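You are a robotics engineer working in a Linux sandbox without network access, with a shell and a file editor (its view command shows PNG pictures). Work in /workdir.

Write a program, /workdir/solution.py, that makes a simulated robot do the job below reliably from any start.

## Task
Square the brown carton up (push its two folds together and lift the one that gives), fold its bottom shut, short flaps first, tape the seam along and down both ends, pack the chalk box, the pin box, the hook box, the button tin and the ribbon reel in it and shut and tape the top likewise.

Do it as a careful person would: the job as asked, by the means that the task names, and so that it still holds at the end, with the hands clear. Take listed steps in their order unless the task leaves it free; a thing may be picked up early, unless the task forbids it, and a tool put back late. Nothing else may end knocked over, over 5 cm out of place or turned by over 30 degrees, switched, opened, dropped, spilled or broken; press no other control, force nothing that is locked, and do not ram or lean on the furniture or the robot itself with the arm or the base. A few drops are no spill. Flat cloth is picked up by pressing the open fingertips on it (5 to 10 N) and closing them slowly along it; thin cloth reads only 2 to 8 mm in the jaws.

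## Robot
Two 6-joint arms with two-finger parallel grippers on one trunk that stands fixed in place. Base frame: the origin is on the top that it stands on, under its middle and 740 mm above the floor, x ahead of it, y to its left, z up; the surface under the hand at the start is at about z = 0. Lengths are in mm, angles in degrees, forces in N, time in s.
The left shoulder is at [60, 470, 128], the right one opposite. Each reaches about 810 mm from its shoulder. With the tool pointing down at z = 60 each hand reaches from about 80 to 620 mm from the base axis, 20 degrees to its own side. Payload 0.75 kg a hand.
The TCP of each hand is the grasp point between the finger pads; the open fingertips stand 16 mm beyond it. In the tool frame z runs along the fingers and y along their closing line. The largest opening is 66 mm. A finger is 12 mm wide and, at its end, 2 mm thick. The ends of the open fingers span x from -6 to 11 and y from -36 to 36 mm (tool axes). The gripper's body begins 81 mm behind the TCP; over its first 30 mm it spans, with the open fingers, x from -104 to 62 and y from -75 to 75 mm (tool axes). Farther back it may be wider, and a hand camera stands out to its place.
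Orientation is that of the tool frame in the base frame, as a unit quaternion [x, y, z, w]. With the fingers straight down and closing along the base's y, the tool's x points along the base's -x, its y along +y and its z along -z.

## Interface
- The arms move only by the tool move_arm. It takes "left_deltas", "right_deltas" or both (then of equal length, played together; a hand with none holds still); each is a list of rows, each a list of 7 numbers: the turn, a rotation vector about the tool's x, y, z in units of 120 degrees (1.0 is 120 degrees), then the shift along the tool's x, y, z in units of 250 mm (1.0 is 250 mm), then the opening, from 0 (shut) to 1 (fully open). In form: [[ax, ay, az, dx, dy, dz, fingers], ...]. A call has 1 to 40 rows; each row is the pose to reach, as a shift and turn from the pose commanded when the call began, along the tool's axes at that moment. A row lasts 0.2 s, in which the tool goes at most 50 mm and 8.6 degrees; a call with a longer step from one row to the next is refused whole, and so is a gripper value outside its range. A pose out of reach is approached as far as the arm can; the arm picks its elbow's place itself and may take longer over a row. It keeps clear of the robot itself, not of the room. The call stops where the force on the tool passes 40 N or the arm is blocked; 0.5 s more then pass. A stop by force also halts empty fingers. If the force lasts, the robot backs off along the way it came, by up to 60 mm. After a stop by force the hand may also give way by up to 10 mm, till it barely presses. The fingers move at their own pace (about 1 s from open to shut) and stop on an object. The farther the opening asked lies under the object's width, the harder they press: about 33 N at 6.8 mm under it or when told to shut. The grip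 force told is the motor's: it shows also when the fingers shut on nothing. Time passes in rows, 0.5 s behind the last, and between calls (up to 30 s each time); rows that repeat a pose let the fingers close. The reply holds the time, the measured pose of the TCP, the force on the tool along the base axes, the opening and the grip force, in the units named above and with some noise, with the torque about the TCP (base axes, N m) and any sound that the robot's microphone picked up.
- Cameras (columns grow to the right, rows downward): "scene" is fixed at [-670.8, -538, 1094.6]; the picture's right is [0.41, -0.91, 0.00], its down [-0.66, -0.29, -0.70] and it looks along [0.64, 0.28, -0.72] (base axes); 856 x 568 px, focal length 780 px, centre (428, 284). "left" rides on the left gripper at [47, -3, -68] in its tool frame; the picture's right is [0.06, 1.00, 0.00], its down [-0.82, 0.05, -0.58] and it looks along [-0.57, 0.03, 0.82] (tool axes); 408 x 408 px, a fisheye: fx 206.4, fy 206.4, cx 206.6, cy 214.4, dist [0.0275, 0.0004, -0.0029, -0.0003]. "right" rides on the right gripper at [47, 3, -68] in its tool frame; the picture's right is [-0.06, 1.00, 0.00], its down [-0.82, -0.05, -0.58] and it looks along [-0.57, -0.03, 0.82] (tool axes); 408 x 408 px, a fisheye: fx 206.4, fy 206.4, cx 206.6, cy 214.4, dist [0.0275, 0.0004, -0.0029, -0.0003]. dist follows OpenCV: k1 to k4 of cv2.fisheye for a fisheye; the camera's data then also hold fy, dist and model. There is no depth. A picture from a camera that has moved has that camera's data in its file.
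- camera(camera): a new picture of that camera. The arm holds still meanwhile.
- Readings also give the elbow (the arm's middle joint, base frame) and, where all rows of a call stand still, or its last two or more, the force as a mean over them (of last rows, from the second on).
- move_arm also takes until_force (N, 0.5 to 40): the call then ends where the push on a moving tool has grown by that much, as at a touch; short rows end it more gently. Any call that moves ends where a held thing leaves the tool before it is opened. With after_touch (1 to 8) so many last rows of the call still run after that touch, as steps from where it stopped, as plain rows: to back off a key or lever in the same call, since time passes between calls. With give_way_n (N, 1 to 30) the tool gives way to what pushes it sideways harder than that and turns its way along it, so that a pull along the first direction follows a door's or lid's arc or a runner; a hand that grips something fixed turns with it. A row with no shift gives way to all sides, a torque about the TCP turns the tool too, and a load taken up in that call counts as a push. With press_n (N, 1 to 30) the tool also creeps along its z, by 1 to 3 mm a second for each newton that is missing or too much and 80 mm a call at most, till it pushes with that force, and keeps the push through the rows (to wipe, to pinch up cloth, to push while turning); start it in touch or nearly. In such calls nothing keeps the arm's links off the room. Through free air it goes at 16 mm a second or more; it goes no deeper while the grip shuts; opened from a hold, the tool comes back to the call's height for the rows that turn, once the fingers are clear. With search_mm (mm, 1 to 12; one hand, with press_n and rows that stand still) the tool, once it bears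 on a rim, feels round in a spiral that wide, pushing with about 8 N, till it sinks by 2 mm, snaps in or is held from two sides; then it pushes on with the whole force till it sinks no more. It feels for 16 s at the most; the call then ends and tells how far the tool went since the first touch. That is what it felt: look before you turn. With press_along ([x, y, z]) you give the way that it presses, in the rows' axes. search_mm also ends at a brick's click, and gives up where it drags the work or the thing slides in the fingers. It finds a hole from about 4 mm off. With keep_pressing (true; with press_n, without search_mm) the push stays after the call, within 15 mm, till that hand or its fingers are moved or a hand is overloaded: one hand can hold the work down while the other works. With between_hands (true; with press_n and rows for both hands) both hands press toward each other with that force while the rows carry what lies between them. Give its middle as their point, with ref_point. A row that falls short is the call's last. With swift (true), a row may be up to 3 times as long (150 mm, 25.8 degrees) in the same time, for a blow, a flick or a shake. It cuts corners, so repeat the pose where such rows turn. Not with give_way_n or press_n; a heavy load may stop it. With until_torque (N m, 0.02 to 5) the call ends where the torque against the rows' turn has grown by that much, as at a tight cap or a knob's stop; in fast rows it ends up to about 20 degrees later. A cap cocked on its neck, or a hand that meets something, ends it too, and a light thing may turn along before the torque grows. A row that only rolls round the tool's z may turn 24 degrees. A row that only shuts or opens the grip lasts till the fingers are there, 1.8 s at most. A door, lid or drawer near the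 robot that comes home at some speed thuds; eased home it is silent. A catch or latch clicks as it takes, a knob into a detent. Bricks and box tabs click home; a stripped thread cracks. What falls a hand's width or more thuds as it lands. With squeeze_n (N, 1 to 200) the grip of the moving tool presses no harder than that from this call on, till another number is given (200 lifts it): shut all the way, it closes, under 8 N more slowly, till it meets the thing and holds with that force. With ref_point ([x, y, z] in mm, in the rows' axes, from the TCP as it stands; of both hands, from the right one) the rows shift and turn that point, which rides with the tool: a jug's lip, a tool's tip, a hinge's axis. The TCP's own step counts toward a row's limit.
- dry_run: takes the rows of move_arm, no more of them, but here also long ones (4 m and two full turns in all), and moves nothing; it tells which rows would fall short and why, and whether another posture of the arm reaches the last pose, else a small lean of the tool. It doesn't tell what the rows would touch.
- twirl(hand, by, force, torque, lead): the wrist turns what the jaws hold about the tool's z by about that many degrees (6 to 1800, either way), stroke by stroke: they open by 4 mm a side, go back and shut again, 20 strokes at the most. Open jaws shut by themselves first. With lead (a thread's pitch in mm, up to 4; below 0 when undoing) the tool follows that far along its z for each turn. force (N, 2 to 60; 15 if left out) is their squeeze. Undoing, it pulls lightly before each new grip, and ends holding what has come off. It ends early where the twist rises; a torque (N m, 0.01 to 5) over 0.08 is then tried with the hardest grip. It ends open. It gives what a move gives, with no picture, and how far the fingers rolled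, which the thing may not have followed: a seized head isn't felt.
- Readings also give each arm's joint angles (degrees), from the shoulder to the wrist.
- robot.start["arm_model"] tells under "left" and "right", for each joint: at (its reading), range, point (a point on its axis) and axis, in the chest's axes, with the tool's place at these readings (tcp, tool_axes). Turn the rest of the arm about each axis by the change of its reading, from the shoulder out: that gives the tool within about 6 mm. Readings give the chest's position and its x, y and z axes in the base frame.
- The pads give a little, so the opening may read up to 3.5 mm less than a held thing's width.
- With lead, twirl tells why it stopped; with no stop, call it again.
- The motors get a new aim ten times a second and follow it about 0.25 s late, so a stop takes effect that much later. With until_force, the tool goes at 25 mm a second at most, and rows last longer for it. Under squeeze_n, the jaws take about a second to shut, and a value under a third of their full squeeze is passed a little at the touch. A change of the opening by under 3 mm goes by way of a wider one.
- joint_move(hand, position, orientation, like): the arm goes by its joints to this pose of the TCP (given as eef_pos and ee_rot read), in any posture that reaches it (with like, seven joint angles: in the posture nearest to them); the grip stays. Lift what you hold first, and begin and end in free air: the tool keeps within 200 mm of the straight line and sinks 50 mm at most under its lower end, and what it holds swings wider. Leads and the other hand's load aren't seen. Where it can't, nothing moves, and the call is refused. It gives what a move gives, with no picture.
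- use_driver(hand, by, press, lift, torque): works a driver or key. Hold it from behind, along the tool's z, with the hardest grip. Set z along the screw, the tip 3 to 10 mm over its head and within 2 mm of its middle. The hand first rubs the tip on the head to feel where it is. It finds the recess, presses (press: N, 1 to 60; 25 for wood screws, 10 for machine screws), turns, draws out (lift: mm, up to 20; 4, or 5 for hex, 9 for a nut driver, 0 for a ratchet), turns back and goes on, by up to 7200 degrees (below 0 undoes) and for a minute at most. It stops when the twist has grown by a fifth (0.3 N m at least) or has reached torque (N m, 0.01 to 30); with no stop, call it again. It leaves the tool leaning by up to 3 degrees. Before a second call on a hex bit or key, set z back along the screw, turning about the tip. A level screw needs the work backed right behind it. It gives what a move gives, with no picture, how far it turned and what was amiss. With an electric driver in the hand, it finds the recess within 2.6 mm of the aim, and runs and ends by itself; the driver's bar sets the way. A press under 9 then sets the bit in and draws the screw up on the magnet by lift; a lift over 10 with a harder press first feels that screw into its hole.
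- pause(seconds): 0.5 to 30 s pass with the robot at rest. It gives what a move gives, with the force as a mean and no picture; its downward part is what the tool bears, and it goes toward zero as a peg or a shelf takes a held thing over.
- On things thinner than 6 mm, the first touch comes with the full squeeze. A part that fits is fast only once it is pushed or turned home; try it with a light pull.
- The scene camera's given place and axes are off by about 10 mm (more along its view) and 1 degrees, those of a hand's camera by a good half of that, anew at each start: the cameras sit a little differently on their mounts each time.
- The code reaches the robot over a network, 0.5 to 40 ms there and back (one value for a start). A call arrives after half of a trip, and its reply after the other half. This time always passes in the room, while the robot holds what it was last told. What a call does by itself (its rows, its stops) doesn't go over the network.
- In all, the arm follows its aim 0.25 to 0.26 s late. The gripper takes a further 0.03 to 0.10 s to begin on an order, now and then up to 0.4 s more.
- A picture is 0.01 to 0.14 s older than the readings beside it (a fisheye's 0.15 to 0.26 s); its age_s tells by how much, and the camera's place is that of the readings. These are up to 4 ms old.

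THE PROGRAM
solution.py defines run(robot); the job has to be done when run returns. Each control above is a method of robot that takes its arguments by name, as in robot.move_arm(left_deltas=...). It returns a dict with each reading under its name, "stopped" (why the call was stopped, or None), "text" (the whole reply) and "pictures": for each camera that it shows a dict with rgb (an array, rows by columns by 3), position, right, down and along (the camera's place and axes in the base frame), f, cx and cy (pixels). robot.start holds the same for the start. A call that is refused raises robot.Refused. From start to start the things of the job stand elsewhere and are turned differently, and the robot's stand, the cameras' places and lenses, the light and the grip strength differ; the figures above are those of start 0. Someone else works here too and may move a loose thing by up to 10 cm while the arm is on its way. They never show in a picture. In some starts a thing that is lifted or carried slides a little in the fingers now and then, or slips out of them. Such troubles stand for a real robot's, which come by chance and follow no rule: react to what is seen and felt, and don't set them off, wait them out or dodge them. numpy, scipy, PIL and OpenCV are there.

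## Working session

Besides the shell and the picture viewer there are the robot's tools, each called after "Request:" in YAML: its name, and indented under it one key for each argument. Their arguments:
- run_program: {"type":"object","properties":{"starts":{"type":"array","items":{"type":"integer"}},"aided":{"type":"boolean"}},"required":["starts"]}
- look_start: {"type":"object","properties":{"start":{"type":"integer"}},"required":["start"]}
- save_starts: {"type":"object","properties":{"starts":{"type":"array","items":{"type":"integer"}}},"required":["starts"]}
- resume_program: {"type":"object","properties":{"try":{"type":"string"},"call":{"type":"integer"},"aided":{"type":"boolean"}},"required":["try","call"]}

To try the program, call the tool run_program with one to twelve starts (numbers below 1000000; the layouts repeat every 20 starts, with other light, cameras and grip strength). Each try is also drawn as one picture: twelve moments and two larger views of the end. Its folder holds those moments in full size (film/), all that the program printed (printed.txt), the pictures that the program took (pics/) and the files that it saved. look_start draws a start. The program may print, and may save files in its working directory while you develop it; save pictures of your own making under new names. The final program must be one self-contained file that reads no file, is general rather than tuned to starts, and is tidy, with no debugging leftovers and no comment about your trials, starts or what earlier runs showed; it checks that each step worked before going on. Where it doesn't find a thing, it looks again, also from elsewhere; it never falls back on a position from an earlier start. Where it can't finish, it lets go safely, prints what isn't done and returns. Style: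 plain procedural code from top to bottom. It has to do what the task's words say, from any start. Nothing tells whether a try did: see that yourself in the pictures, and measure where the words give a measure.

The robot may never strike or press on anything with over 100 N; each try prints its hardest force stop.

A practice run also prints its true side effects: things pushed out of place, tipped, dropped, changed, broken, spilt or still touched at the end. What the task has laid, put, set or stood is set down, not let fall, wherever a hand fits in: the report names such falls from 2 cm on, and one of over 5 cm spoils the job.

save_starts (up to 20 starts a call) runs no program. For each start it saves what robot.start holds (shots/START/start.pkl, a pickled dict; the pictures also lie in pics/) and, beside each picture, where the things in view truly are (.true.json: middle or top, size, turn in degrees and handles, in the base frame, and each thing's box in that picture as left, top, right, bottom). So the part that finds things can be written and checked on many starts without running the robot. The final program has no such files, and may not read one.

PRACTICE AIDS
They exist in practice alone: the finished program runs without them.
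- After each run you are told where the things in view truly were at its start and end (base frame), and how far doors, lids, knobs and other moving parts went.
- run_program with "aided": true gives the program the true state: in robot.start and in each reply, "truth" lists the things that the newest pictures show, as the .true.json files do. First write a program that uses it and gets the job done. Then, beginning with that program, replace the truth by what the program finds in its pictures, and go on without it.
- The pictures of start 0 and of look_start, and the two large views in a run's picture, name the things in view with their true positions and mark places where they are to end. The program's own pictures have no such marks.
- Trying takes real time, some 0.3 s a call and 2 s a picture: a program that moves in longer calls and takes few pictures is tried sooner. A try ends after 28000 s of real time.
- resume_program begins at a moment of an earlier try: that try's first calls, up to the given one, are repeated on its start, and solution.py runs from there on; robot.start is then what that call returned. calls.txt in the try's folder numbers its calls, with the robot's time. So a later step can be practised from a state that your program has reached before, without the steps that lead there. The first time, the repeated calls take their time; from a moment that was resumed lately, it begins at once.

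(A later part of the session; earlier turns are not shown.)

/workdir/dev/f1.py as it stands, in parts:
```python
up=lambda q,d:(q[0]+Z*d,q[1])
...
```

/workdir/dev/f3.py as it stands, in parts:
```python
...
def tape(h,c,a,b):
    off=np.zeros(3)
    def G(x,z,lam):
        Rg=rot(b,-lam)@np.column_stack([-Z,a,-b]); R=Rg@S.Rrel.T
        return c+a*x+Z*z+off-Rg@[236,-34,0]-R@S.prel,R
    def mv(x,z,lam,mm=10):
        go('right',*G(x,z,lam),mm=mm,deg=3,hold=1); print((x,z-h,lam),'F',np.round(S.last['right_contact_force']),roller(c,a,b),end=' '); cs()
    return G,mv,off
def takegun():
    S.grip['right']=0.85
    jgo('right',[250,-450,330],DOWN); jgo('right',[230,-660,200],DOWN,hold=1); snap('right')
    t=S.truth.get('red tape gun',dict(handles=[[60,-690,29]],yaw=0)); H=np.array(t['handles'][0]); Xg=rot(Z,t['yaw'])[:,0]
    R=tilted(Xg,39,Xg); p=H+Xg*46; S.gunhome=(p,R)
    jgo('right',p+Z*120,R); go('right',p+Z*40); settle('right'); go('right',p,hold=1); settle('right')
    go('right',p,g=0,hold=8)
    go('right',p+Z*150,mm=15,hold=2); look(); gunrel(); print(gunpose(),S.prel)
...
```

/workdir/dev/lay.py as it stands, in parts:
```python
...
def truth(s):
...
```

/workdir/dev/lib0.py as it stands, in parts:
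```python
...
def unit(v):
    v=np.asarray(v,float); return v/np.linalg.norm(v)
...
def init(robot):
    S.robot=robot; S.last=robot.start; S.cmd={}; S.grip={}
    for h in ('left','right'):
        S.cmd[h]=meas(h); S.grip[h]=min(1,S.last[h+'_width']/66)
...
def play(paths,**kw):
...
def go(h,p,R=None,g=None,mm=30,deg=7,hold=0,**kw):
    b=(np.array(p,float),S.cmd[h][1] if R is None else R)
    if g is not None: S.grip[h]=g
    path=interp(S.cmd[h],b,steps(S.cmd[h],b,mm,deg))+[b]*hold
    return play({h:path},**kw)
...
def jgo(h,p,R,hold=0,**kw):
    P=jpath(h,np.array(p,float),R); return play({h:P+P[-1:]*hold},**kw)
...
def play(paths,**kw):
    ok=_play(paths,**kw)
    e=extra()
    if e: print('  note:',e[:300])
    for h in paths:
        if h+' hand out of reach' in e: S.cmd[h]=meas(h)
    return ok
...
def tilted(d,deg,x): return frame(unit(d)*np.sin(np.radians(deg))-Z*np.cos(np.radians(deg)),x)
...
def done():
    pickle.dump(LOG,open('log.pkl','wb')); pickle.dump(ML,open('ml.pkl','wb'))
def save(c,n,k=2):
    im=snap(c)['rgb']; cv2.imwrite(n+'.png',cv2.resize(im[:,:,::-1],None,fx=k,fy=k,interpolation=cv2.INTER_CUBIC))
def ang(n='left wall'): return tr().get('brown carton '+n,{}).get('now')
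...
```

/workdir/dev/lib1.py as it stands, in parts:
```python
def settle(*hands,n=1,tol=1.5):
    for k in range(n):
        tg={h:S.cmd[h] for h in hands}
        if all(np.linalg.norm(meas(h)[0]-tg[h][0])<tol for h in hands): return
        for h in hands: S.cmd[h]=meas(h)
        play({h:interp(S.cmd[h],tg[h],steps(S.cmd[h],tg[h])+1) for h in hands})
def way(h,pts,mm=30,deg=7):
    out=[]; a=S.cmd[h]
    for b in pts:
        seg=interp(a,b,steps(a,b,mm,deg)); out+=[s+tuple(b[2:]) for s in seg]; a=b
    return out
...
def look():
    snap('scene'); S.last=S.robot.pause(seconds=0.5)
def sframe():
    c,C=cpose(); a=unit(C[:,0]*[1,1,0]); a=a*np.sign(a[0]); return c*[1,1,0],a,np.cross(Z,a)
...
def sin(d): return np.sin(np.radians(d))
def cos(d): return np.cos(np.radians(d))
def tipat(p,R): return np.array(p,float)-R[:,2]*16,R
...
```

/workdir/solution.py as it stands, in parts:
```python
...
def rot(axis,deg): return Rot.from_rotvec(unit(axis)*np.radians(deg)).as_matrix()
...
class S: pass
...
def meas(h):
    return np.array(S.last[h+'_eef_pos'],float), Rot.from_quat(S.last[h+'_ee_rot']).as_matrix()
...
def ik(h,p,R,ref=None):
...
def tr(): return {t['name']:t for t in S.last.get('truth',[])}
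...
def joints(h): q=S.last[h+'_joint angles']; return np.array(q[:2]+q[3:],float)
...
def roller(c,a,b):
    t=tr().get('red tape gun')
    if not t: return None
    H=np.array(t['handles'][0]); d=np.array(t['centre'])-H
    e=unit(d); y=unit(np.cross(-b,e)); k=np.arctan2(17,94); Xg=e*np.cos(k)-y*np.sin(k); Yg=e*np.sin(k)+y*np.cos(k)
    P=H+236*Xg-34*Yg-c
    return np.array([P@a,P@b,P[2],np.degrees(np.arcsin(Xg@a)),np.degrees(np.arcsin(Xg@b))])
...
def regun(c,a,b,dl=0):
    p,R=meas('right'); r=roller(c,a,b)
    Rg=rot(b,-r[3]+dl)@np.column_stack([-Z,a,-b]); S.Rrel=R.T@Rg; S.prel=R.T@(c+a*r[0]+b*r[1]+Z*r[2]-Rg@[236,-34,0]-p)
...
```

View /workdir/dev/a.png

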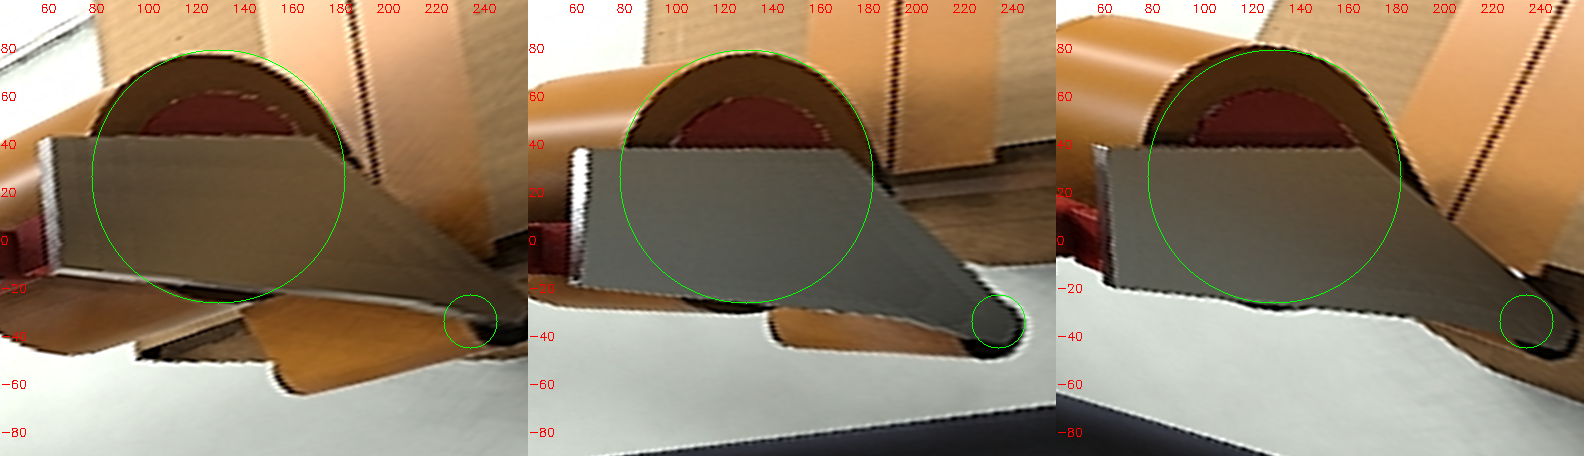

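```bash
cd /workdir && cat > /tmp/t.py <<'E'
import sys,pickle; sys.path.insert(0,'/workdir/dev')
exec(open('/workdir/runs/040_start11/solution.py').read())
ml=pickle.load(open('/workdir/runs/040_start11/ml.pkl','rb'))
S.last=ml[12]['read']; 
c=np.array([209,-50,0.]); a=rot(Z,4)[:,0]; b=np.cross(Z,a)
first=True
for i,m in enumerate(ml):
    S.last=m['read']
    if 'red tape gun' not in tr() or 'right' not in m['moved']: continue
    r=roller(c,a,b)
    if abs(r[0]-160)<2 and first: regun(c,a,b); first=False
    if first: continue
    o=[]
    for p,R in (m['cmd']['right'],meas('right')):
        Rg=R@S.Rrel; P=p+R@S.prel+Rg@[236,-34,0]-c; o.append(np.array([P@a,P@b,P[2],np.degrees(np.arcsin(Rg[:,0]@a))]))
    q=ik('right',*m['cmd']['right'],joints('right'))
    print(i,'cmd',o[0].round(),'read',o[1].round(),'true',r[:4].round(),'dq',joints('right')-q,'T',S.last['right_ft_torque'],np.round(S.last['right_contact_force']))
E
python3 /tmp/t.py
```

```text
12 cmd [161.  -6. 113.   7.] read [158.  -6. 111.   6.] true [158.  -6. 111.   6.] dq [ 0.1  0.1  0.4  0.1  0.  -0.2] T [-0.03, 0.14, 0.02] [ 3.  2. -4.]
13 cmd [139.   0. 120.   5.] read [139.  -1. 116.   5.] true [139.  -3. 116.   5.] dq [ 0.  -0.2  1.1 -0.2 -0.5 -0.6] T [0.07, 0.04, 0.0] [ 2.  1. -5.]
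14 cmd [ 99.   0. 120.   5.] read [119.  -8. 123.   7.] true [126.  -7. 124.   9.] dq [-1.3 -0.4 -0.1 -0.8 -0.4 -2.5] T [0.09, -0.55, 0.02] [ 7.  5. -2.]
15 cmd [ 79.   0. 120.   5.] read [106. -12. 123.   8.] true [128.  -8. 123.  15.] dq [-1.7 -0.4 -0.1 -1.  -0.4 -4. ] T [-0.04, -0.68, 0.12] [10.  3. -1.]
16 cmd [ 84.   0. 145.   5.] read [105. -10. 157.   9.] true [125.  -9. 157.  15.] dq [-1.2 -2.1  0.9 -1.1 -0.8 -3.8] T [0.21, -0.74, -0.01] [ 2. -3. -8.]
17 cmd [ 89.   0. 165.   5.] read [ 99.  -8. 178.   7.] true [118.  -6. 178.  13.] dq [-0.6 -2.3  1.  -0.7 -0.5 -1.8] T [0.05, -0.28, -0.05] [-2. -4. -7.]
18 cmd [ 94.   0. 173.   8.] read [100.  -5. 177.   9.] true [117.  -6. 178.  14.] dq [-0.6 -0.8  0.3 -0.1  0.1 -1.7] T [-0.03, -0.13, 0.08] [ 4.  1. -2.]
19 cmd [ 79.   0. 160.  10.] read [104.  -9. 170.  14.] true [121.  -7. 172.  19.] dq [-1.2 -1.3  0.2 -1.2 -0.7 -3.6] T [0.01, -0.68, 0.1] [8. 3. 1.]
20 cmd [ 39.   0. 155.  10.] read [ 78. -10. 168.  17.] true [109.  -7. 175.  25.] dq [-1.4 -1.4  0.  -2.1 -1.2 -6.6] T [0.2, -1.23, 0.23] [9. 4. 2.]
21 cmd [ -1.   0. 155.  10.] read [ 10.   2. 173.  14.] true [ 42.  -3. 180.  23.] dq [ 0.8 -2.3  0.2 -1.5 -1.1 -2.5] T [0.0, -0.37, 0.12] [2. 3. 7.]
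28 cmd [-51.   0. 155.  22.] read [-45.   0. 166.  25.] true [-17.   2. 180.  34.] dq [ 2.1 -1.8  1.1 -3.3 -0.8 -0.2] T [-0.13, -0.25, 0.0] [1. 3. 4.]
29 cmd [-101.    0.  154.   32.] read [-99.   1. 169.  35.] true [-87.   2. 181.  39.] dq [ 3.  -1.9  1.5 -4.1  0.   1.5] T [0.02, -0.12, 0.11] [0. 0. 1.]
30 cmd [-126.    0.  154.   36.] read [-119.   -2.  169.   40.] true [-107.    4.  182.   44.] dq [ 2.9 -1.8  2.1 -4.2  0.4  0.1] T [0.1, -0.32, 0.07] [ 1. -1.  0.]
31 cmd [-141.    0.  157.   38.] read [-143.   -6.  159.   40.] true [-151.   -5.  159.   38.] dq [ 3.  -1.1  2.7 -3.2  0.6  2.8] T [0.07, 0.3, 0.08] [ 1. -3. -6.]
32 cmd [-126.    0.  161.   40.] read [-134.   -4.  163.   41.] true [-142.   -4.  162.   39.] dq [ 3.4 -0.7  2.1 -3.2  0.9  3.7] T [-0.02, 0.35, -0.01] [-1.  2. -3.]
33 cmd [-101.    0.  157.   42.] read [-122.   -2.  152.   42.] true [-135.   -1.  148.   38.] dq [ 4.3  0.2  1.5 -2.6  1.2  5. ] T [-0.07, 0.79, -0.13] [-6.  3. -2.]
34 cmd [-81.   0. 147.  42.] read [-110.    6.  150.   42.] true [-136.   -6.  140.   34.] dq [ 5.4 -0.5  1.1 -3.2  0.9  5.8] T [-0.07, 0.93, -0.15] [-9.  3.  2.]
35 cmd [-73.   0. 134.  42.] read [-108.   15.  150.   42.] true [-135.   -8.  140.   34.] dq [ 6.4 -1.2  0.3 -3.8  0.3  4.7] T [-0.13, 0.59, -0.12] [-11.   3.  11.]
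36 cmd [-73.   0. 119.  42.] read [-106.   23.  151.   42.] true [-134.   -7.  140.   35.] dq [ 6.5 -2.2 -0.4 -4.8 -0.1  3.8] T [0.03, 0.36, -0.06] [-14.   4.  20.]
37 cmd [-73.   0. 119.  36.] read [-111.   21.  147.   36.] true [-134.   -6.  141.   30.] dq [ 7.4 -2.8  0.7 -5.  -0.8  4.7] T [0.13, 0.33, -0.09] [-13.  -2.  17.]
38 cmd [-73.   0. 119.  30.] read [-110.   20.  148.   29.] true [-136.   -3.  143.   22.] dq [ 6.5 -3.1  0.4 -4.2 -1.1  6. ] T [0.16, 0.57, -0.14] [-10.  -1.  17.]
39 cmd [-73.   0. 119.  24.] read [-108.   19.  148.   23.] true [-138.   -3.  146.   15.] dq [ 5.9 -3.3  0.3 -3.9 -1.5  7. ] T [0.25, 0.78, -0.1] [-8. -1. 17.]
40 cmd [-73.   0. 120.  18.] read [-111.   19.  149.   16.] true [-142.   -6.  150.    7.] dq [ 5.1 -3.7  0.3 -2.3 -1.9  7.5] T [0.62, 1.05, -0.07] [-7. -1. 11.]
41 cmd [-73.   0. 120.  12.] read [-113.   18.  149.    9.] true [-142.   -7.  153.    1.] dq [ 4.5 -3.7  0.4 -1.  -2.   7.4] T [0.6, 1.34, -0.1] [-8. -0. 10.]
42 cmd [-121.    0.  120.   12.] read [-125.   11.  146.   14.] true [-142.   -5.  149.    9.] dq [ 2.8 -3.  -0.  -3.3 -1.5  2.5] T [0.24, 0.23, -0.05] [-2.  0. 12.]
43 cmd [-171.    0.  120.   12.] read [-171.   -3.  126.   14.] true [-180.   -7.  129.   12.] dq [ 2.8 -1.9  1.5 -3.9 -0.3  2.5] T [0.11, 0.24, 0.04] [ 0.  0. -3.]
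```

```bash
cd /workdir/runs/040_start11 && ls film && python3 - <<'E'
import cv2,numpy as np,glob
F=sorted(glob.glob('film/*.png'))[3:12]
print(cv2.imread(F[0]).shape)
I=[cv2.resize(cv2.imread(f)[60:420,280:640],None,fx=1.4,fy=1.4,interpolation=cv2.INTER_CUBIC) for f in F]
cv2.imwrite('/workdir/dev/a.png',np.vstack([np.hstack(I[i:i+3]) for i in (0,3,6)]))
E
```

```text
00_254s.png
01_254s.png
02_268s.png
03_275s.png
04_290s.png
05_290s.png
06_306s.png
07_322s.png
08_326s.png
09_333s.png
10_337s.png
11_337s.png
(400, 640, 3)
```

View /workdir/dev/a.png

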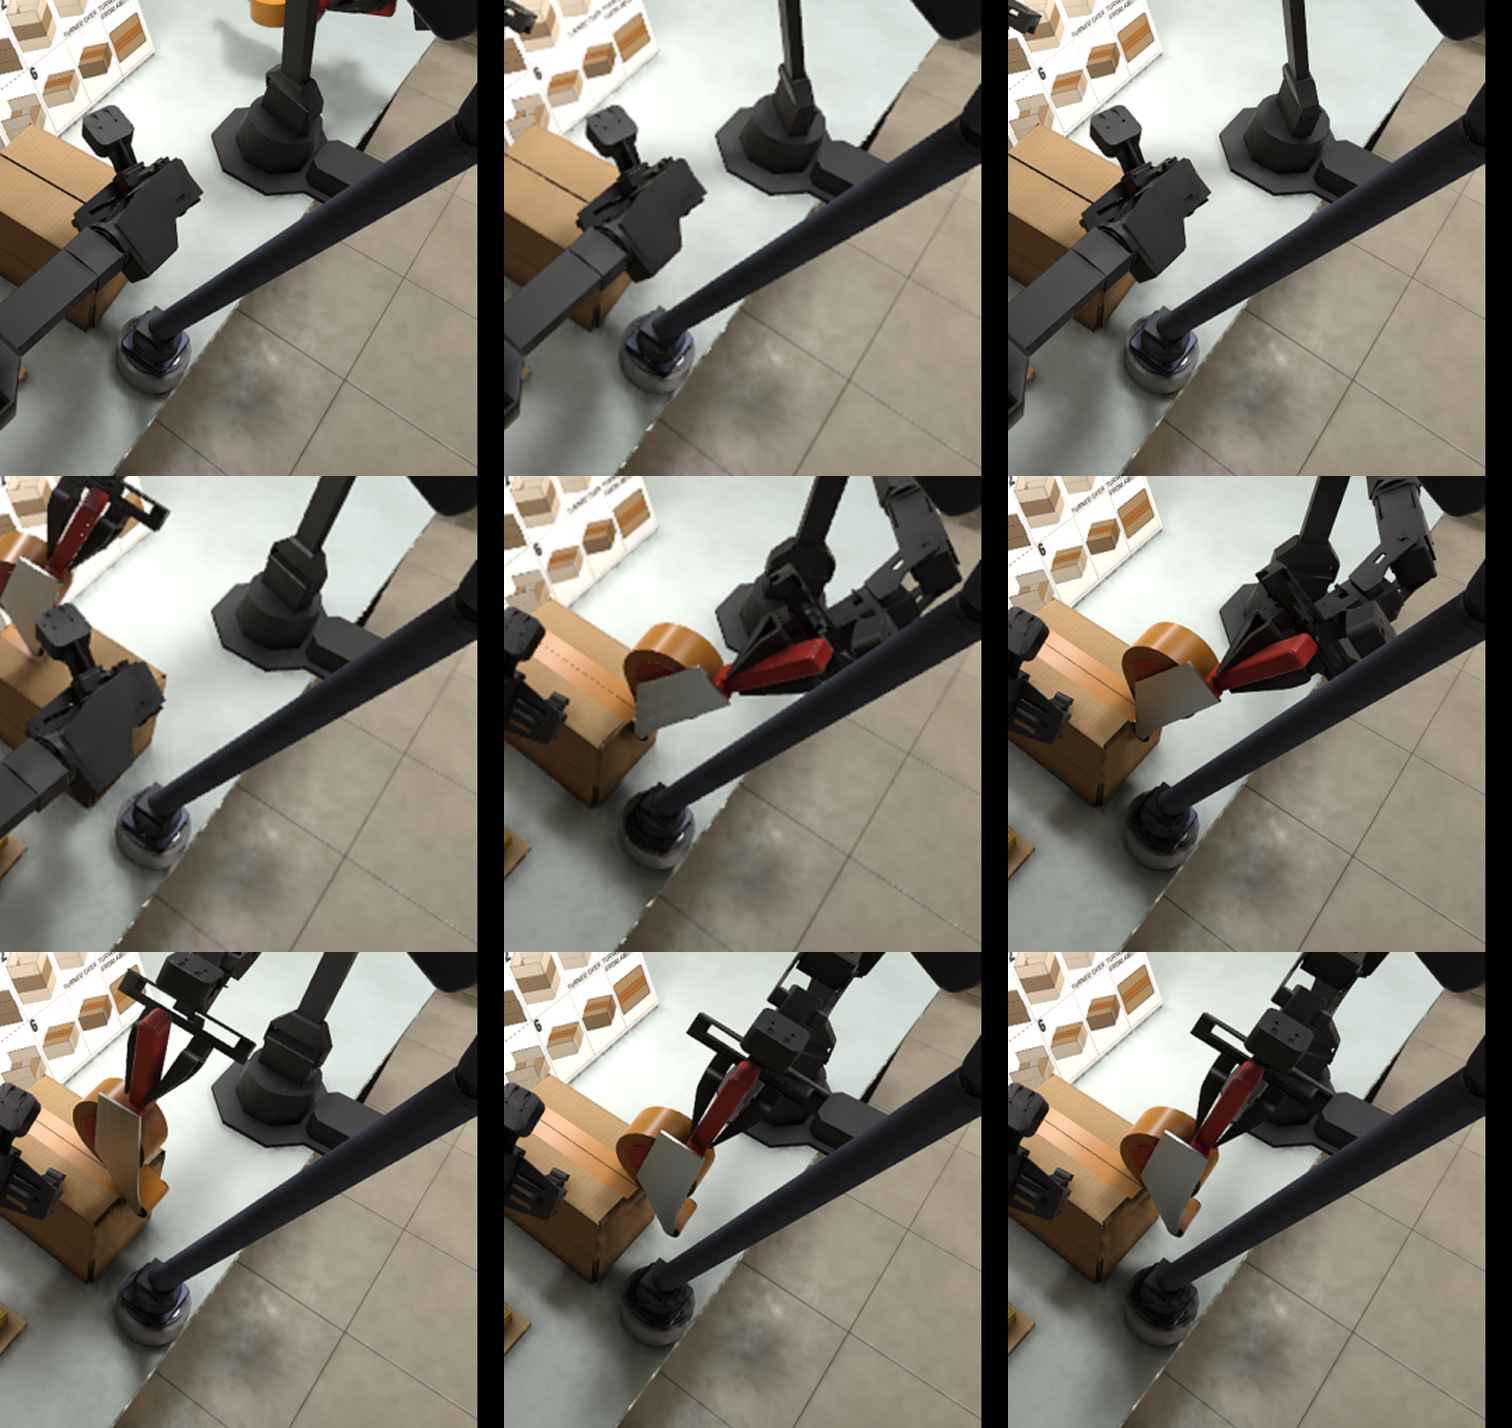

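```bash
cd /workdir && sed -n 150,170p runs/040_start11/calls.txt | tr '\n' ';'
cat > dev/e23.py <<'E'
def run(robot):
    init(robot); S.grip['right']=0; look(); c,a,b=sframe(); h=170
    L=pickle.loads(bytes.fromhex(REL)); S.Rrel,S.prel=L
    G,mv,off=tape(h,c,a,b)
    def rd():
        p,R=meas('right'); P=p+R@S.prel+R@S.Rrel@[236,-34,0]-c; return np.array([P@a,P@b,P[2]])
    def m(x,z,l):
        go('right',*G(x,h+z,l),mm=8,deg=2.5,hold=1); print((x,z,l),rd().round(),roller(c,a,b).round(),np.round(S.last['right_contact_force']),ang('right bottom flap')); return 'snap' in S.last['text']
    for x,z,l in ((-40,-15,20),(-80,-15,36),(-100,-10,50),(-108,-2,55),(-114,0,55),(-120,0,55),(-124,-2,55),(-122,-10,55),(-112,-18,55)): m(x,z,l)
    save('scene','s1',1)
    for x,z,l in ((-100,-26,55),(-92,-36,55),(-90,-50,55)): m(x,z,l)
    save('scene','s2',1)
    for l in (50,46,42,38,34,30):
        if m(-90,-50,l): break
    else:
        for z in (-58,-66,-74,-82):
            if m(-95,z,l): break
    save('scene','s3',1)
    go('right',S.cmd['right'][0]-a*55,mm=10); save('scene','s4',1)
    go('right',S.cmd['right'][0]+Z*90-b*30,mm=15); save('scene','s5',1)
    done()
E
python3 - <<'E'
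import sys,pickle; sys.path.insert(0,'/workdir/dev')
exec(open('/workdir/runs/040_start11/solution.py').read())
ml=pickle.load(open('/workdir/runs/040_start11/ml.pkl','rb'))
S.last=ml[12]['read']; c=np.array([209,-50,0.]); a=rot(Z,4)[:,0]; b=np.cross(Z,a); regun(c,a,b); print(S.Rrel.round(3),S.prel)
open('/workdir/dev/rel.py','w').write("REL='%s'\n"%pickle.dumps((S.Rrel.tolist(),S.prel.tolist())).hex())
print([ (i,m['read']['time_s'],m['moved']) for i,m in enumerate(ml) if 20<i<30])
E
sed -i 's/S.Rrel,S.prel=L/S.Rrel,S.prel=map(np.array,L)/' dev/e23.py
cat dev/lib0.py dev/lib1.py dev/f1.py dev/f2.py dev/f3.py dev/rel.py dev/e23.py > solution.py; python3 dev/fake.py runs/040_start11 27
```

```text
150 293.6 s move_arm;151 294.7 s move_arm;152 296.0 s move_arm;153 297.4 s move_arm;154 298.5 s move_arm;155 299.9 s move_arm;156 301.6 s move_arm;157 303.1 s move_arm;158 303.2 s camera;159 304.6 s move_arm;160 305.7 s move_arm;161 308.4 s move_arm;162 309.2 s move_arm;163 310.1 s move_arm;164 311.9 s move_arm;165 314.6 s move_arm;166 317.1 s move_arm;167 318.7 s move_arm;168 320.0 s move_arm;169 320.9 s move_arm;170 322.3 s move_arm;[[ 0.6 -0.1  0.8]
 [-0.1 -1.  -0. ]
 [ 0.8 -0.  -0.6]] [-14.8   3.2 -35. ]
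[(21, 303.1, ['right']), (22, 304.6, ['left']), (23, 305.7, ['left']), (24, 308.4, ['left']), (25, 309.2, ['left']), (26, 310.1, ['left']), (27, 311.9, ['left']), (28, 314.6, ['right']), (29, 317.1, ['right'])]
!! call 3 {'hh': 146, 'pole': 2, 'left': 26, 'right': 44} {'left': array([198.,   9., 183.]), 'right': array([-30., -43., 314.])}
!! call 4 {'hh': 180, 'pole': 4, 'left': 26, 'right': 40} {'left': array([198.,   9., 183.]), 'right': array([-51., -42., 310.])}
!! call 5 {'hh': 196, 'pole': 18, 'left': 26, 'right': 39} {'left': array([198.,   9., 183.]), 'right': array([-57., -42., 312.])}
!! call 7 {'hh': 203, 'pole': 19, 'left': 26, 'right': 38} {'left': array([198.,   9., 183.]), 'right': array([-67., -42., 310.])}
!! call 8 {'hh': 200, 'pole': 19, 'left': 26, 'right': 39} {'left': array([198.,   9., 183.]), 'right': array([-65., -42., 302.])}
!! call 10 {'hh': 178, 'pole': 13, 'left': 26, 'right': 42} {'left': array([198.,   9., 183.]), 'right': array([-43., -42., 286.])}
!! call 11 {'hh': 170, 'pole': 10, 'left': 26, 'right': 44} {'left': array([198.,   9., 183.]), 'right': array([-35., -43., 276.])}
!! call 12 {'hh': 166, 'pole': 12, 'left': 26, 'right': 46} {'left': array([198.,   9., 183.]), 'right': array([-33., -43., 262.])}
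!! call 13 {'hh': 157, 'pole': 3, 'left': 26, 'right': 47} {'left': array([198.,   9., 183.]), 'right': array([-20., -43., 274.])}
!! call 14 {'hh': 150, 'pole': 3, 'left': 26, 'right': 50} {'left': array([198.,   9., 183.]), 'right': array([ -9., -43., 283.])}
!! call 15 {'hh': 143, 'pole': 3, 'left': 26, 'right': 52} {'left': array([198.,   9., 183.]), 'right': array([  3., -44., 291.])}
!! call 16 {'hh': 137, 'pole': 3, 'left': 26, 'right': 54} {'left': array([198.,   9., 183.]), 'right': array([ 15., -44., 298.])}
!! call 17 {'hh': 131, 'pole': 16, 'left': 26, 'right': 56} {'left': array([198.,   9., 183.]), 'right': array([ 28., -44., 304.])}
!! call 23 {'hh': 124, 'pole': 3, 'left': 26, 'right': 57} {'left': array([198.,   9., 183.]), 'right': array([-19., -43., 277.])}
!! call 24 {'hh': 163, 'pole': 5, 'left': 26, 'right': 43} {'left': array([198.,   9., 183.]), 'right': array([-20., -73., 367.])}
calls 24
```

```bash
cd /workdir && cat > dev/e24.py <<'E'
def run(robot):
    init(robot); takegun(); c,a,b=sframe(); h=170
    G,mv,off=tape(h,c,a,b)
    def rd():
        p,R=meas('right'); P=p+R@S.prel+R@S.Rrel@[236,-34,0]-c; return np.array([P@a,P@b,P[2]])
    def m(x,z,l):
        go('right',*G(x,h+z,l),mm=8,deg=2.5,hold=1); print((x,z,l),rd().round(),roller(c,a,b).round(),np.round(S.last['right_contact_force']),np.round(sframe()[0][:2]),ang('right bottom flap')); return 'snap' in S.last['text']
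    go('right',S.cmd['right'][0]+Z*120)
    p,R=G(100,150,10); p=p+[-30,-230,0]
    jgo('right',p,R); go('right',*G(160,h+25,10)); go('right',*G(155,h-50,5),hold=1); settle('right'); look()
    regun(c,a,b)
    for x,z,l in ((140,-50,5),(100,-50,5),(85,-50,5),(88,-25,5),(90,0,5),(90,14,5),(75,14,8),(60,0,10),(40,-12,10),(0,-12,10)): m(x,z,l)
    R=tilted(-b,48,b); q=tipat(c+a*-10+b*54+Z*(h+3),R); S.grip['left']=1
    p0,R0=S.cmd['left']
    play({'left':way('left',[(p0+Z*50,R0),(p0+Z*50+b*90,R0),up(q,40),up(q,15)])}); settle('left'); go('left',*up(q,-22),mm=8,hold=1)
    save('scene','s0',1)
    off-=b*6
    for x,z,l in ((-40,-15,20),(-80,-15,36),(-100,-10,50),(-108,-2,55),(-114,0,55),(-120,0,55),(-124,-2,55),(-122,-10,55),(-112,-18,55)): m(x,z,l)
    save('scene','s1',1)
    for x,z,l in ((-100,-26,55),(-92,-36,55),(-90,-50,55)): m(x,z,l)
    save('scene','s2',1)
    for l in (50,46,42,38,34,30):
        if m(-90,-50,l): break
    else:
        for z in (-58,-66,-74,-82):
            if m(-95,z,l): break
    save('scene','s3',1)
    go('right',S.cmd['right'][0]-a*55,mm=10); save('scene','s4',1)
    go('right',S.cmd['right'][0]+Z*90-b*50,mm=15); save('scene','s5',1)
    done()
E
cat dev/lib0.py dev/lib1.py dev/f1.py dev/f2.py dev/f3.py dev/e24.py > solution.py
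```

```text
(no output)
```

Request:
resume_program:
  try: "runs/036_start11"
  call: 128
  aided: true

```text
start 11: the program ran to its end; ended at 338 s after 54 calls; force stops 0; side effects: pk goods was pushed out of place; carton front bottom is still touched; tape gun is still touched; picture: runs/041_start11/film.png
truly, at the start (base frame, mm): brown carton middle [138.0, -253.0, 2.0], turned -92.0 degrees; chalk box middle [188.0, 60.0, 26.0], turned 87.0 degrees; brown carton inside top [99.0, -251.0, 79.0], turned -92.0 degrees; pin box middle [282.0, 242.0, 23.0], turned 95.0 degrees; hook box middle [284.0, 142.0, 25.0], turned 91.0 degrees; button tin middle [184.0, 246.0, 26.0], turned 91.0 degrees; ribbon reel middle [184.0, 154.0, 26.0], turned 81.0 degrees; carton leaflet middle [470.0, -345.0, 133.0], turned -90.0 degrees; trimmings board middle [234.0, 153.0, 6.0], turned 91.0 degrees; brown carton front top flap middle [222.0, -256.0, 2.0], turned to 0.0 degrees (shut 90.0, open 0.0); brown carton left top flap middle [220.0, -221.0, 8.0], turned to 0.0 degrees (shut 90.0, open 0.0); brown carton back top flap middle [216.0, -406.0, 11.0], turned to 0.0 degrees (shut 90.0, open 0.0); brown carton left wall middle [140.0, -217.0, 8.0], turned to 2.0 degrees (shut 90.0, open 0.0); brown carton back wall middle [132.0, -402.0, 11.0], turned to 178.0 degrees (shut 90.0, open 0.0); green t-shirt middle [633.0, 4.0, 29.0]; purple shorts middle [465.0, 284.0, 22.0]
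truly, at the end (base frame, mm): brown carton middle [201.0, 34.0, 121.0], turned -175.0 degrees; chalk box middle [170.0, 171.0, 26.0], turned 87.0 degrees; brown carton inside top [208.0, -42.0, 161.0], turned -175.0 degrees; pin box middle [265.0, 352.0, 23.0], turned 94.0 degrees; hook box middle [266.0, 253.0, 25.0], turned 90.0 degrees; button tin middle [167.0, 357.0, 26.0], turned 91.0 degrees; ribbon reel middle [166.0, 265.0, 26.0], turned 81.0 degrees; brown carton front bottom flap middle [205.0, -4.0, 167.0], turned to 90.3 degrees (shut 90.0, open 0.0); brown carton right bottom flap middle [136.0, -48.0, 163.0], turned to 90.7 degrees (shut 90.0, open 0.0); red tape gun middle [-15.0, -122.0, 332.0], turned 10.0 degrees; brown carton back bottom flap middle [214.0, -81.0, 167.0], turned to 90.2 degrees (shut 90.0, open 0.0); brown carton left bottom flap middle [283.0, -37.0, 163.0], turned to 90.4 degrees (shut 90.0, open 0.0); brown carton right wall middle [98.0, -52.0, 121.0], turned to 91.0 degrees (shut 90.0, open 0.0); brown carton left wall middle [321.0, -33.0, 121.0], turned to 91.0 degrees (shut 90.0, open 0.0); brown carton back wall middle [218.0, -119.0, 121.0], turned to 89.0 degrees (shut 90.0, open 0.0); brown carton front top flap middle [201.0, 34.0, 38.0], turned to 0.8 degrees (shut 90.0, open 0.0)
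truly, parts that move: brown carton front top flap turns from 90 (shut) to 0 (open) degrees: 0 at the start, -4.1 to 0.9 on the way, 0.8 at the end; brown carton left top flap turns from 90 (shut) to 0 (open) degrees: 0 at the start, 0 to 0 on the way, -0 at the end; brown carton back top flap turns from 90 (shut) to 0 (open) degrees: 0 at the start, 0 to 5.1 on the way, 3.7 at the end; brown carton left wall turns from 90 (shut) to 0 (open) degrees: 2 at the start, 2 to 91.6 on the way, 91 at the end; brown carton back wall turns from 90 (shut) to 0 (open) degrees: 178 at the start, 88.4 to 178 on the way, 89 at the end; brown carton right bottom flap turns from 90 (shut) to 0 (open) degrees: 90.7 at the start, 90.7 to 90.7 on the way, 90.7 at the end; brown carton right wall turns from 90 (shut) to 0 (open) degrees: 91.6 at the start, 91 to 91.6 on the way, 91 at the end; brown carton front bottom flap turns from 90 (shut) to 0 (open) degrees: 90.3 at the start, 90.3 to 90.3 on the way, 90.3 at the end
.0, -680.0, 160.0], 'yaw': 3.0, 'tilt': 15, 'foot_top_z': [91.0, 230.0], 'handles': [[71.0, -702.0, 185.0]]} [-22.5   2.6 -36.4]
(140, -50, 5) [144.   0. 121.] [146.   0. 121.   6.   1.] [ 5.  5. -2.] [210. -47.] 90.7
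(100, -50, 5) [120.  -8. 122.] [127.  -9. 122.  10.  -0.] [ 7.  4. -3.] [210. -48.] 90.7
(85, -50, 5) [112. -12. 122.] [126.  -7. 122.  13.   1.] [ 8.  4. -2.] [210. -48.] 90.7
  note: heard: rip
(88, -25, 5) [109. -12. 156.] [126.  -6. 156.  14.   3.] [ 2. -2. -7.] [210. -47.] 90.7
(90, 0, 5) [ 97.  -6. 183.] [102.  -4. 182.   9.   2.] [-2. -4. -5.] [210. -48.] 90.7
(90, 14, 5) [ 89.  -5. 195.] [ 93.  -3. 194.   8.   2.] [-3. -3. -8.] [210. -48.] 90.7
(75, 14, 8) [ 74.  -1. 186.] [ 78.   0. 186.   9.   1.] [ 2.  2. -4.] [210. -48.] 90.7
  note: heard: rip
(60, 0, 10) [ 63.  -0. 179.] [ 67.   2. 180.  13.   2.] [2. 3. 3.] [210. -48.] 90.7
  note: heard: rip
(40, -12, 10) [ 49.   0. 179.] [ 53.   3. 179.  14.   3.] [3. 2. 8.] [210. -48.] 90.7
  note: heard: rip
(0, -12, 10) [ 10.   1. 178.] [ 14.   5. 180.  15.   4.] [2. 2. 9.] [210. -48.] 90.7
  note: heard: rip
(-40, -15, 20) [-27.  -4. 176.] [-25.   3. 180.  25.   4.] [1. 4. 7.] [209. -43.] 90.7
  note: heard: rip
(-80, -15, 36) [-72.  -4. 173.] [-72.   3. 179.  41.   4.] [1. 1. 3.] [209. -43.] 90.7
  note: heard: rip, rip
(-100, -10, 50) [-95.  -7. 173.] [-96.  -0. 181.  55.   3.] [ 1. -1.  1.] [209. -43.] 90.7
(-108, -2, 55) [-110.   -9.  171.] [-116.   -4.  174.   57.    2.] [ 1. -3. -4.] [209. -43.] 90.7
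(-114, 0, 55) [-114.  -10.  171.] [-121.   -4.  173.   56.    2.] [ 2. -2. -5.] [209. -43.] 90.7
(-120, 0, 55) [-119.  -10.  172.] [-127.   -4.  174.   56.    2.] [ 3. -3. -5.] [209. -43.] 90.7
(-124, -2, 55) [-123.  -10.  169.] [-131.   -4.  171.   56.    2.] [ 3. -2. -6.] [209. -43.] 90.7
(-122, -10, 55) [-125.   -9.  164.] [-133.   -3.  165.   55.    2.] [ 0.  1. -2.] [209. -43.] 90.7
(-112, -18, 55) [-116.   -8.  150.] [-123.   -0.  151.   56.    2.] [-2.  3. -3.] [209. -43.] 90.7
(-100, -26, 55) [-112.   -7.  138.] [-123.    2.  136.   54.    3.] [-5.  2. -3.] [209. -43.] 90.7
(-92, -36, 55) [-107.   -5.  127.] [-125.    4.  118.   50.    4.] [-6.  2. -3.] [209. -43.] 90.7
(-90, -50, 55) [-105.   -6.  115.] [-124.    4.  106.   50.    4.] [-6.  1. -4.] [209. -43.] 90.7
(-90, -50, 50) [-102.   -6.  113.] [-124.    8.  103.   45.    5.] [-5.  1. -6.] [209. -43.] 90.7
  note: heard: snap
(-90, -50, 46) [-103.   -7.  112.] [-125.    7.  103.   41.    5.] [-4.  0. -5.] [209. -43.] 90.7
```

```bash
cd /workdir/runs/041_start11 && python3 - <<'E'
import cv2,numpy as np
I=[cv2.resize(cv2.imread(f's{i}.png')[170:440,370:640],None,fx=2,fy=2,interpolation=cv2.INTER_CUBIC) for i in range(6)]
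I[5]=np.clip(I[5]*1.5,0,255).astype(np.uint8)
cv2.imwrite('/workdir/dev/a.png',np.vstack([np.hstack(I[:3]),np.hstack(I[3:])]))
E
tail -3 calls.txt
```

```text
180 336.0 s camera
181 338.0 s move_arm
182 338.1 s camera
```

View /workdir/dev/a.png

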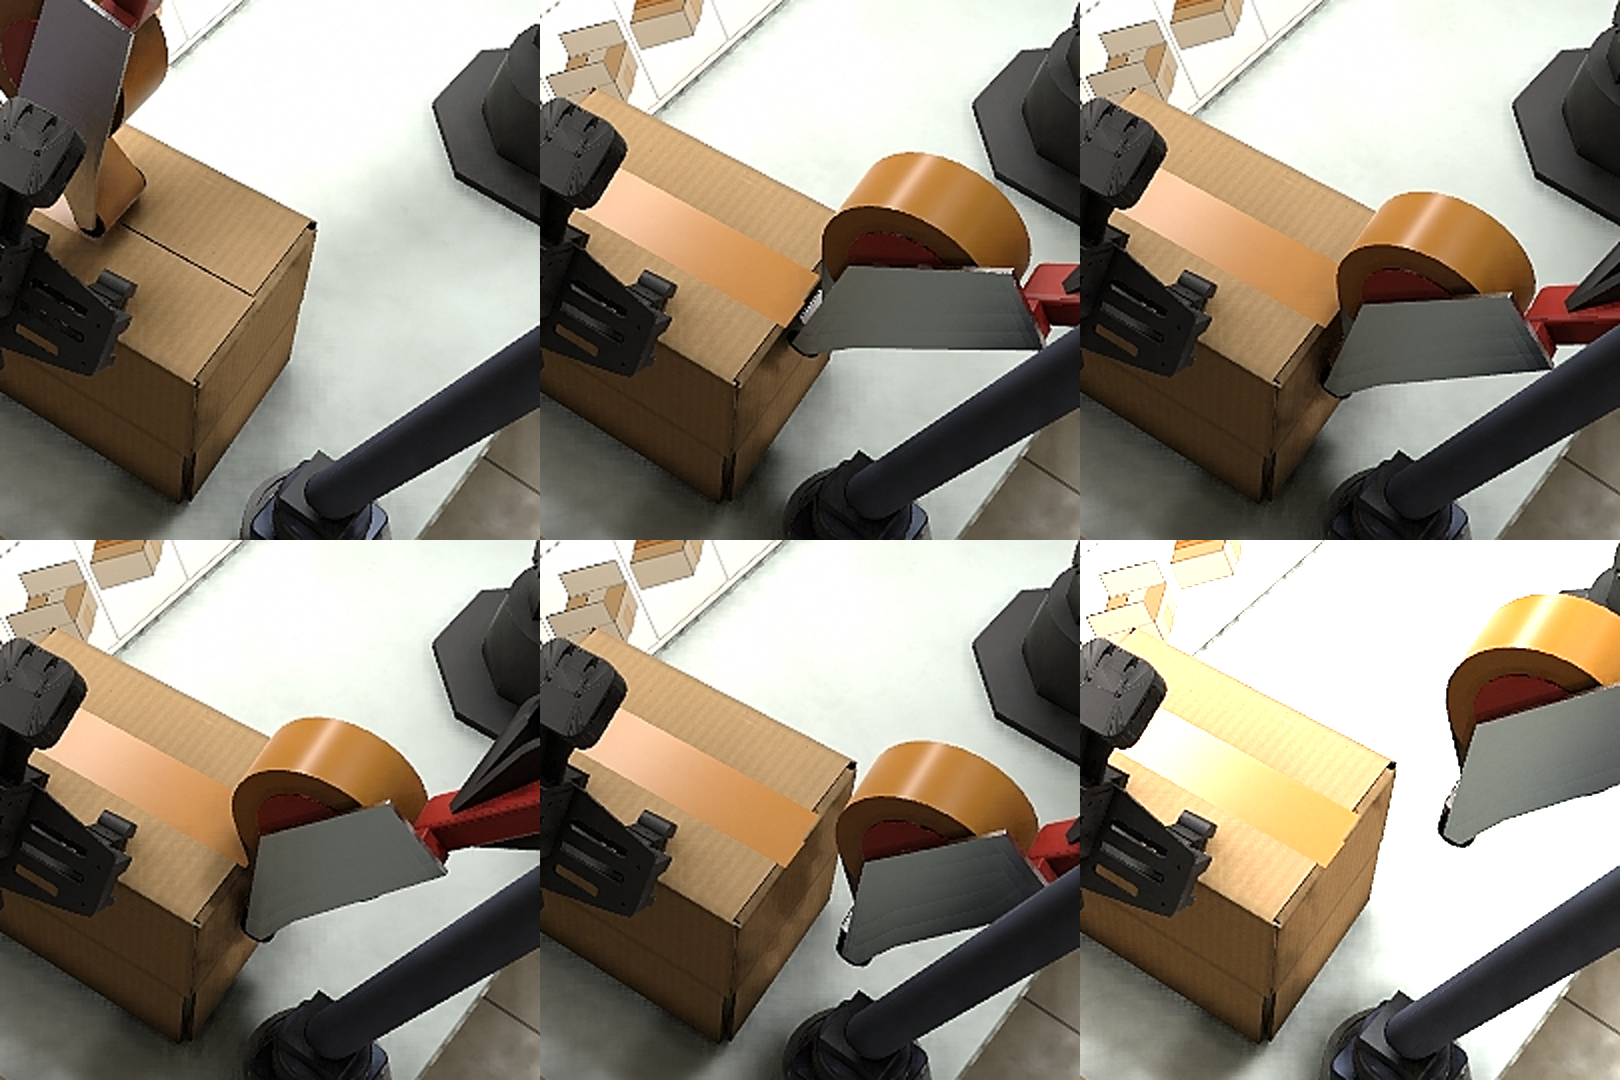

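```bash
cd /workdir
python3 - <<'E'
import sys,pickle,glob; sys.path.insert(0,'/workdir/dev')
from lib0 import *
best=[]
for f in sorted(glob.glob('/workdir/runs/0[0-3]*/log.pkl')):
    try: L=pickle.load(open(f,'rb'))
    except: continue
    for i,e in enumerate(L):
        for t in e.get('truth') or []:
            if t['name']=='carton leaflet' and 'box' in t:
                d=np.array(t['centre'])-e['pic']['position']
                if e['cam']!='scene' and unit(d)@e['pic']['along']>0.8: best.append((np.linalg.norm(d),unit(d)[0],f,i))
print(sorted(best)[:6])
import json
for s in range(20):
    for t in json.load(open(glob.glob(f'shots/{s}/pics/*scene.true.json')[0])):
        if t['name']=='carton leaflet': print(s,t['box'],end='; ')
E
```

```text
[]Traceback (most recent call last):
  File "<stdin>", line 16, in <module>
TypeError: string indices must be integers, not 'str'
```

```bash
cd /workdir/runs/041_start11 && python3 - <<'E'
import cv2,numpy as np
a=cv2.imread('s5.png')[20:230,300:560]; b=cv2.imread('../040_start11/l0.png')[460:680,170:460][::-1,::-1]
cv2.imwrite('/workdir/dev/a.png',cv2.resize(a,None,fx=4.5,fy=4.5,interpolation=cv2.INTER_CUBIC))
E
```

```text
(no output)
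```

View /workdir/dev/a.png

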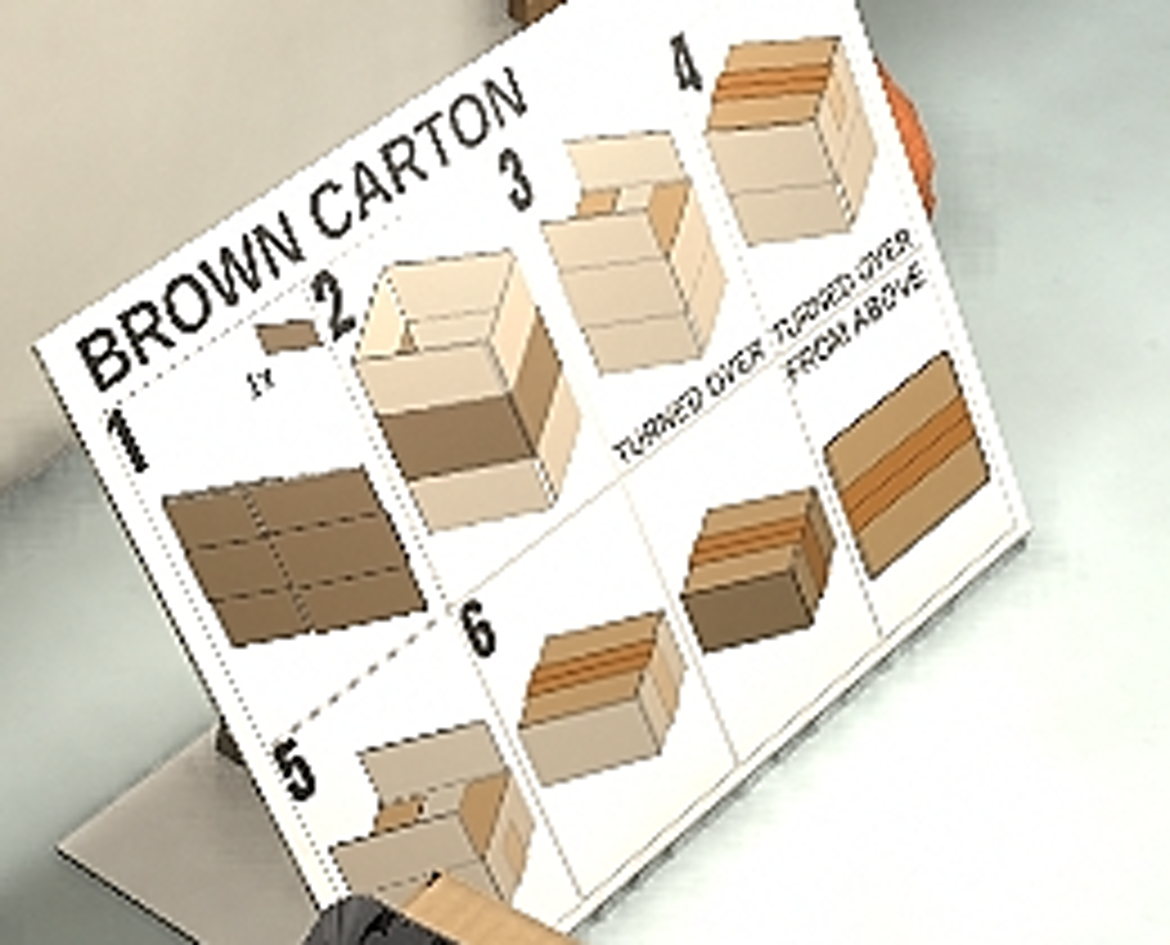

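```bash
cd /workdir && cat dev/lay.py
python3 - <<'E'
import sys; sys.path.insert(0,'dev')
import io,contextlib
with contextlib.redirect_stdout(io.StringIO()):
    from lay import truth
import numpy as np,cv2
ims=[]
for s in range(20):
    T=truth(s); k=0.24
    im=np.full((220,380,3),255,np.uint8)
    P=lambda p:(int(170-p[1]*k),int(195-p[0]*k))
    def rect(c,yaw,sx,sy,col):
        a=np.radians(yaw); u=np.array([np.cos(a),np.sin(a)]); v=np.array([-u[1],u[0]])
        cv2.polylines(im,[np.array([P(np.array(c[:2])+u*i*sx/2+v*j*sy/2) for i,j in((1,1),(1,-1),(-1,-1),(-1,1))])],True,col)
    for n,t in T.items():
        if 'brown carton' in n: continue
        if 'size' in t and 'centre' in t: rect(t['centre'],t.get('yaw',0),t['size'][0],t['size'][1],(0,0,255) if 'gun' in n else (0,0,0))
    t=T['brown carton']; a=np.radians(t['yaw']); rect(np.array(t['centre'][:2])+75*np.array([np.cos(a),np.sin(a)]),t['yaw'],370,240,(0,100,200))
    for c,r in(((60,470),100),((60,-470),100),((0,0),48)): cv2.circle(im,P(c),int(r*k),(200,0,0))
    rect((207,-28),-20,228,158,(0,200,0))
    cv2.putText(im,str(s),(2,15),0,0.6,(0,0,0)); cv2.rectangle(im,(0,0),(379,219),(150,150,150)); ims.append(im)
cv2.imwrite('dev/a.png',np.vstack([np.hstack(ims[i:i+4]) for i in range(0,20,4)]))
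print({n:t.get('size') for n,t in T.items() if 'brown' not in n})
E
```

```text
import json,pickle,os,numpy as np,cv2
def truth(s):
    T={}
    for c in ['scene','right','left']:
        for t in json.load(open(f'/workdir/shots/{s}/pics/000_{c}.true.json'))['things']: T[t['name']]=t
    f=f'/workdir/runs/005_start{s}/log.pkl'
    if os.path.exists(f):
        for e in pickle.load(open(f,'rb')):
            for t in e['truth']: T[t['name']]=t
    return T
def R2(d): a=np.radians(d); return np.array([[np.cos(a),-np.sin(a)],[np.sin(a),np.cos(a)]])
def rect(c,sz,yaw): return np.array(c[:2])+(np.array([[1,1],[1,-1],[-1,-1],[-1,1]])*np.array(sz[:2])/2)@R2(yaw).T
if __name__=='__main__':
    W=np.full((4*330,5*400,3),255,np.uint8)
    for s in range(20):
        T=truth(s); ox,oy=(s%5)*400,(s//5)*330
        P=lambda p:(np.atleast_2d(p)[:,::-1]*-0.33+[ox+130,oy+240]).astype(np.int32)
        poly=lambda p,c:cv2.polylines(W,[P(p)],True,c,1,cv2.LINE_AA)
        for g in range(-700,400,100): poly(np.array([[-100,g],[600,g]]),(225,225,225))
        for g in range(-100,700,100): poly(np.array([[g,-700],[g,300]]),(225,225,225))
        for n,t in T.items():
            if 'size' in t and 'centre' in t and n!='brown carton': poly(rect(t['centre'],t['size'],t['yaw']),(0,0,200) if 'gun' in n else (0,0,0))
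        if 'trimmings board' not in T:
            b=T['button tin']; c=np.array(b['centre'][:2])+R2(b['yaw'])@[-92,-48]; poly(rect(c,[300,200],b['yaw']),(0,0,0))
        t=T['brown carton inside']; c=np.array(t['top'][:2])+R2(t['yaw'])@[75,40]
        poly(rect(c,[370,240],t['yaw']),(0,100,200))
        for p,r in (([0,0],45),([60,-470],70)): cv2.circle(W,tuple(P(np.array(p))[0]),int(r*.33),(200,0,0))
        cv2.putText(W,str(s),(ox+10,oy+30),0,0.8,(0,0,0))
    cv2.imwrite('dev/a.png',W)
    T=truth(4); print(T['trimmings board'],T['brown carton'],T['red tape gun'])
    for n,t in truth(1).items():
        if 'brown' in n: print({k:v for k,v in t.items() if k not in('moves','shut_open','box')})Traceback (most recent call last):
  File "<stdin>", line 17, in <module>
KeyError: 'brown carton'
```

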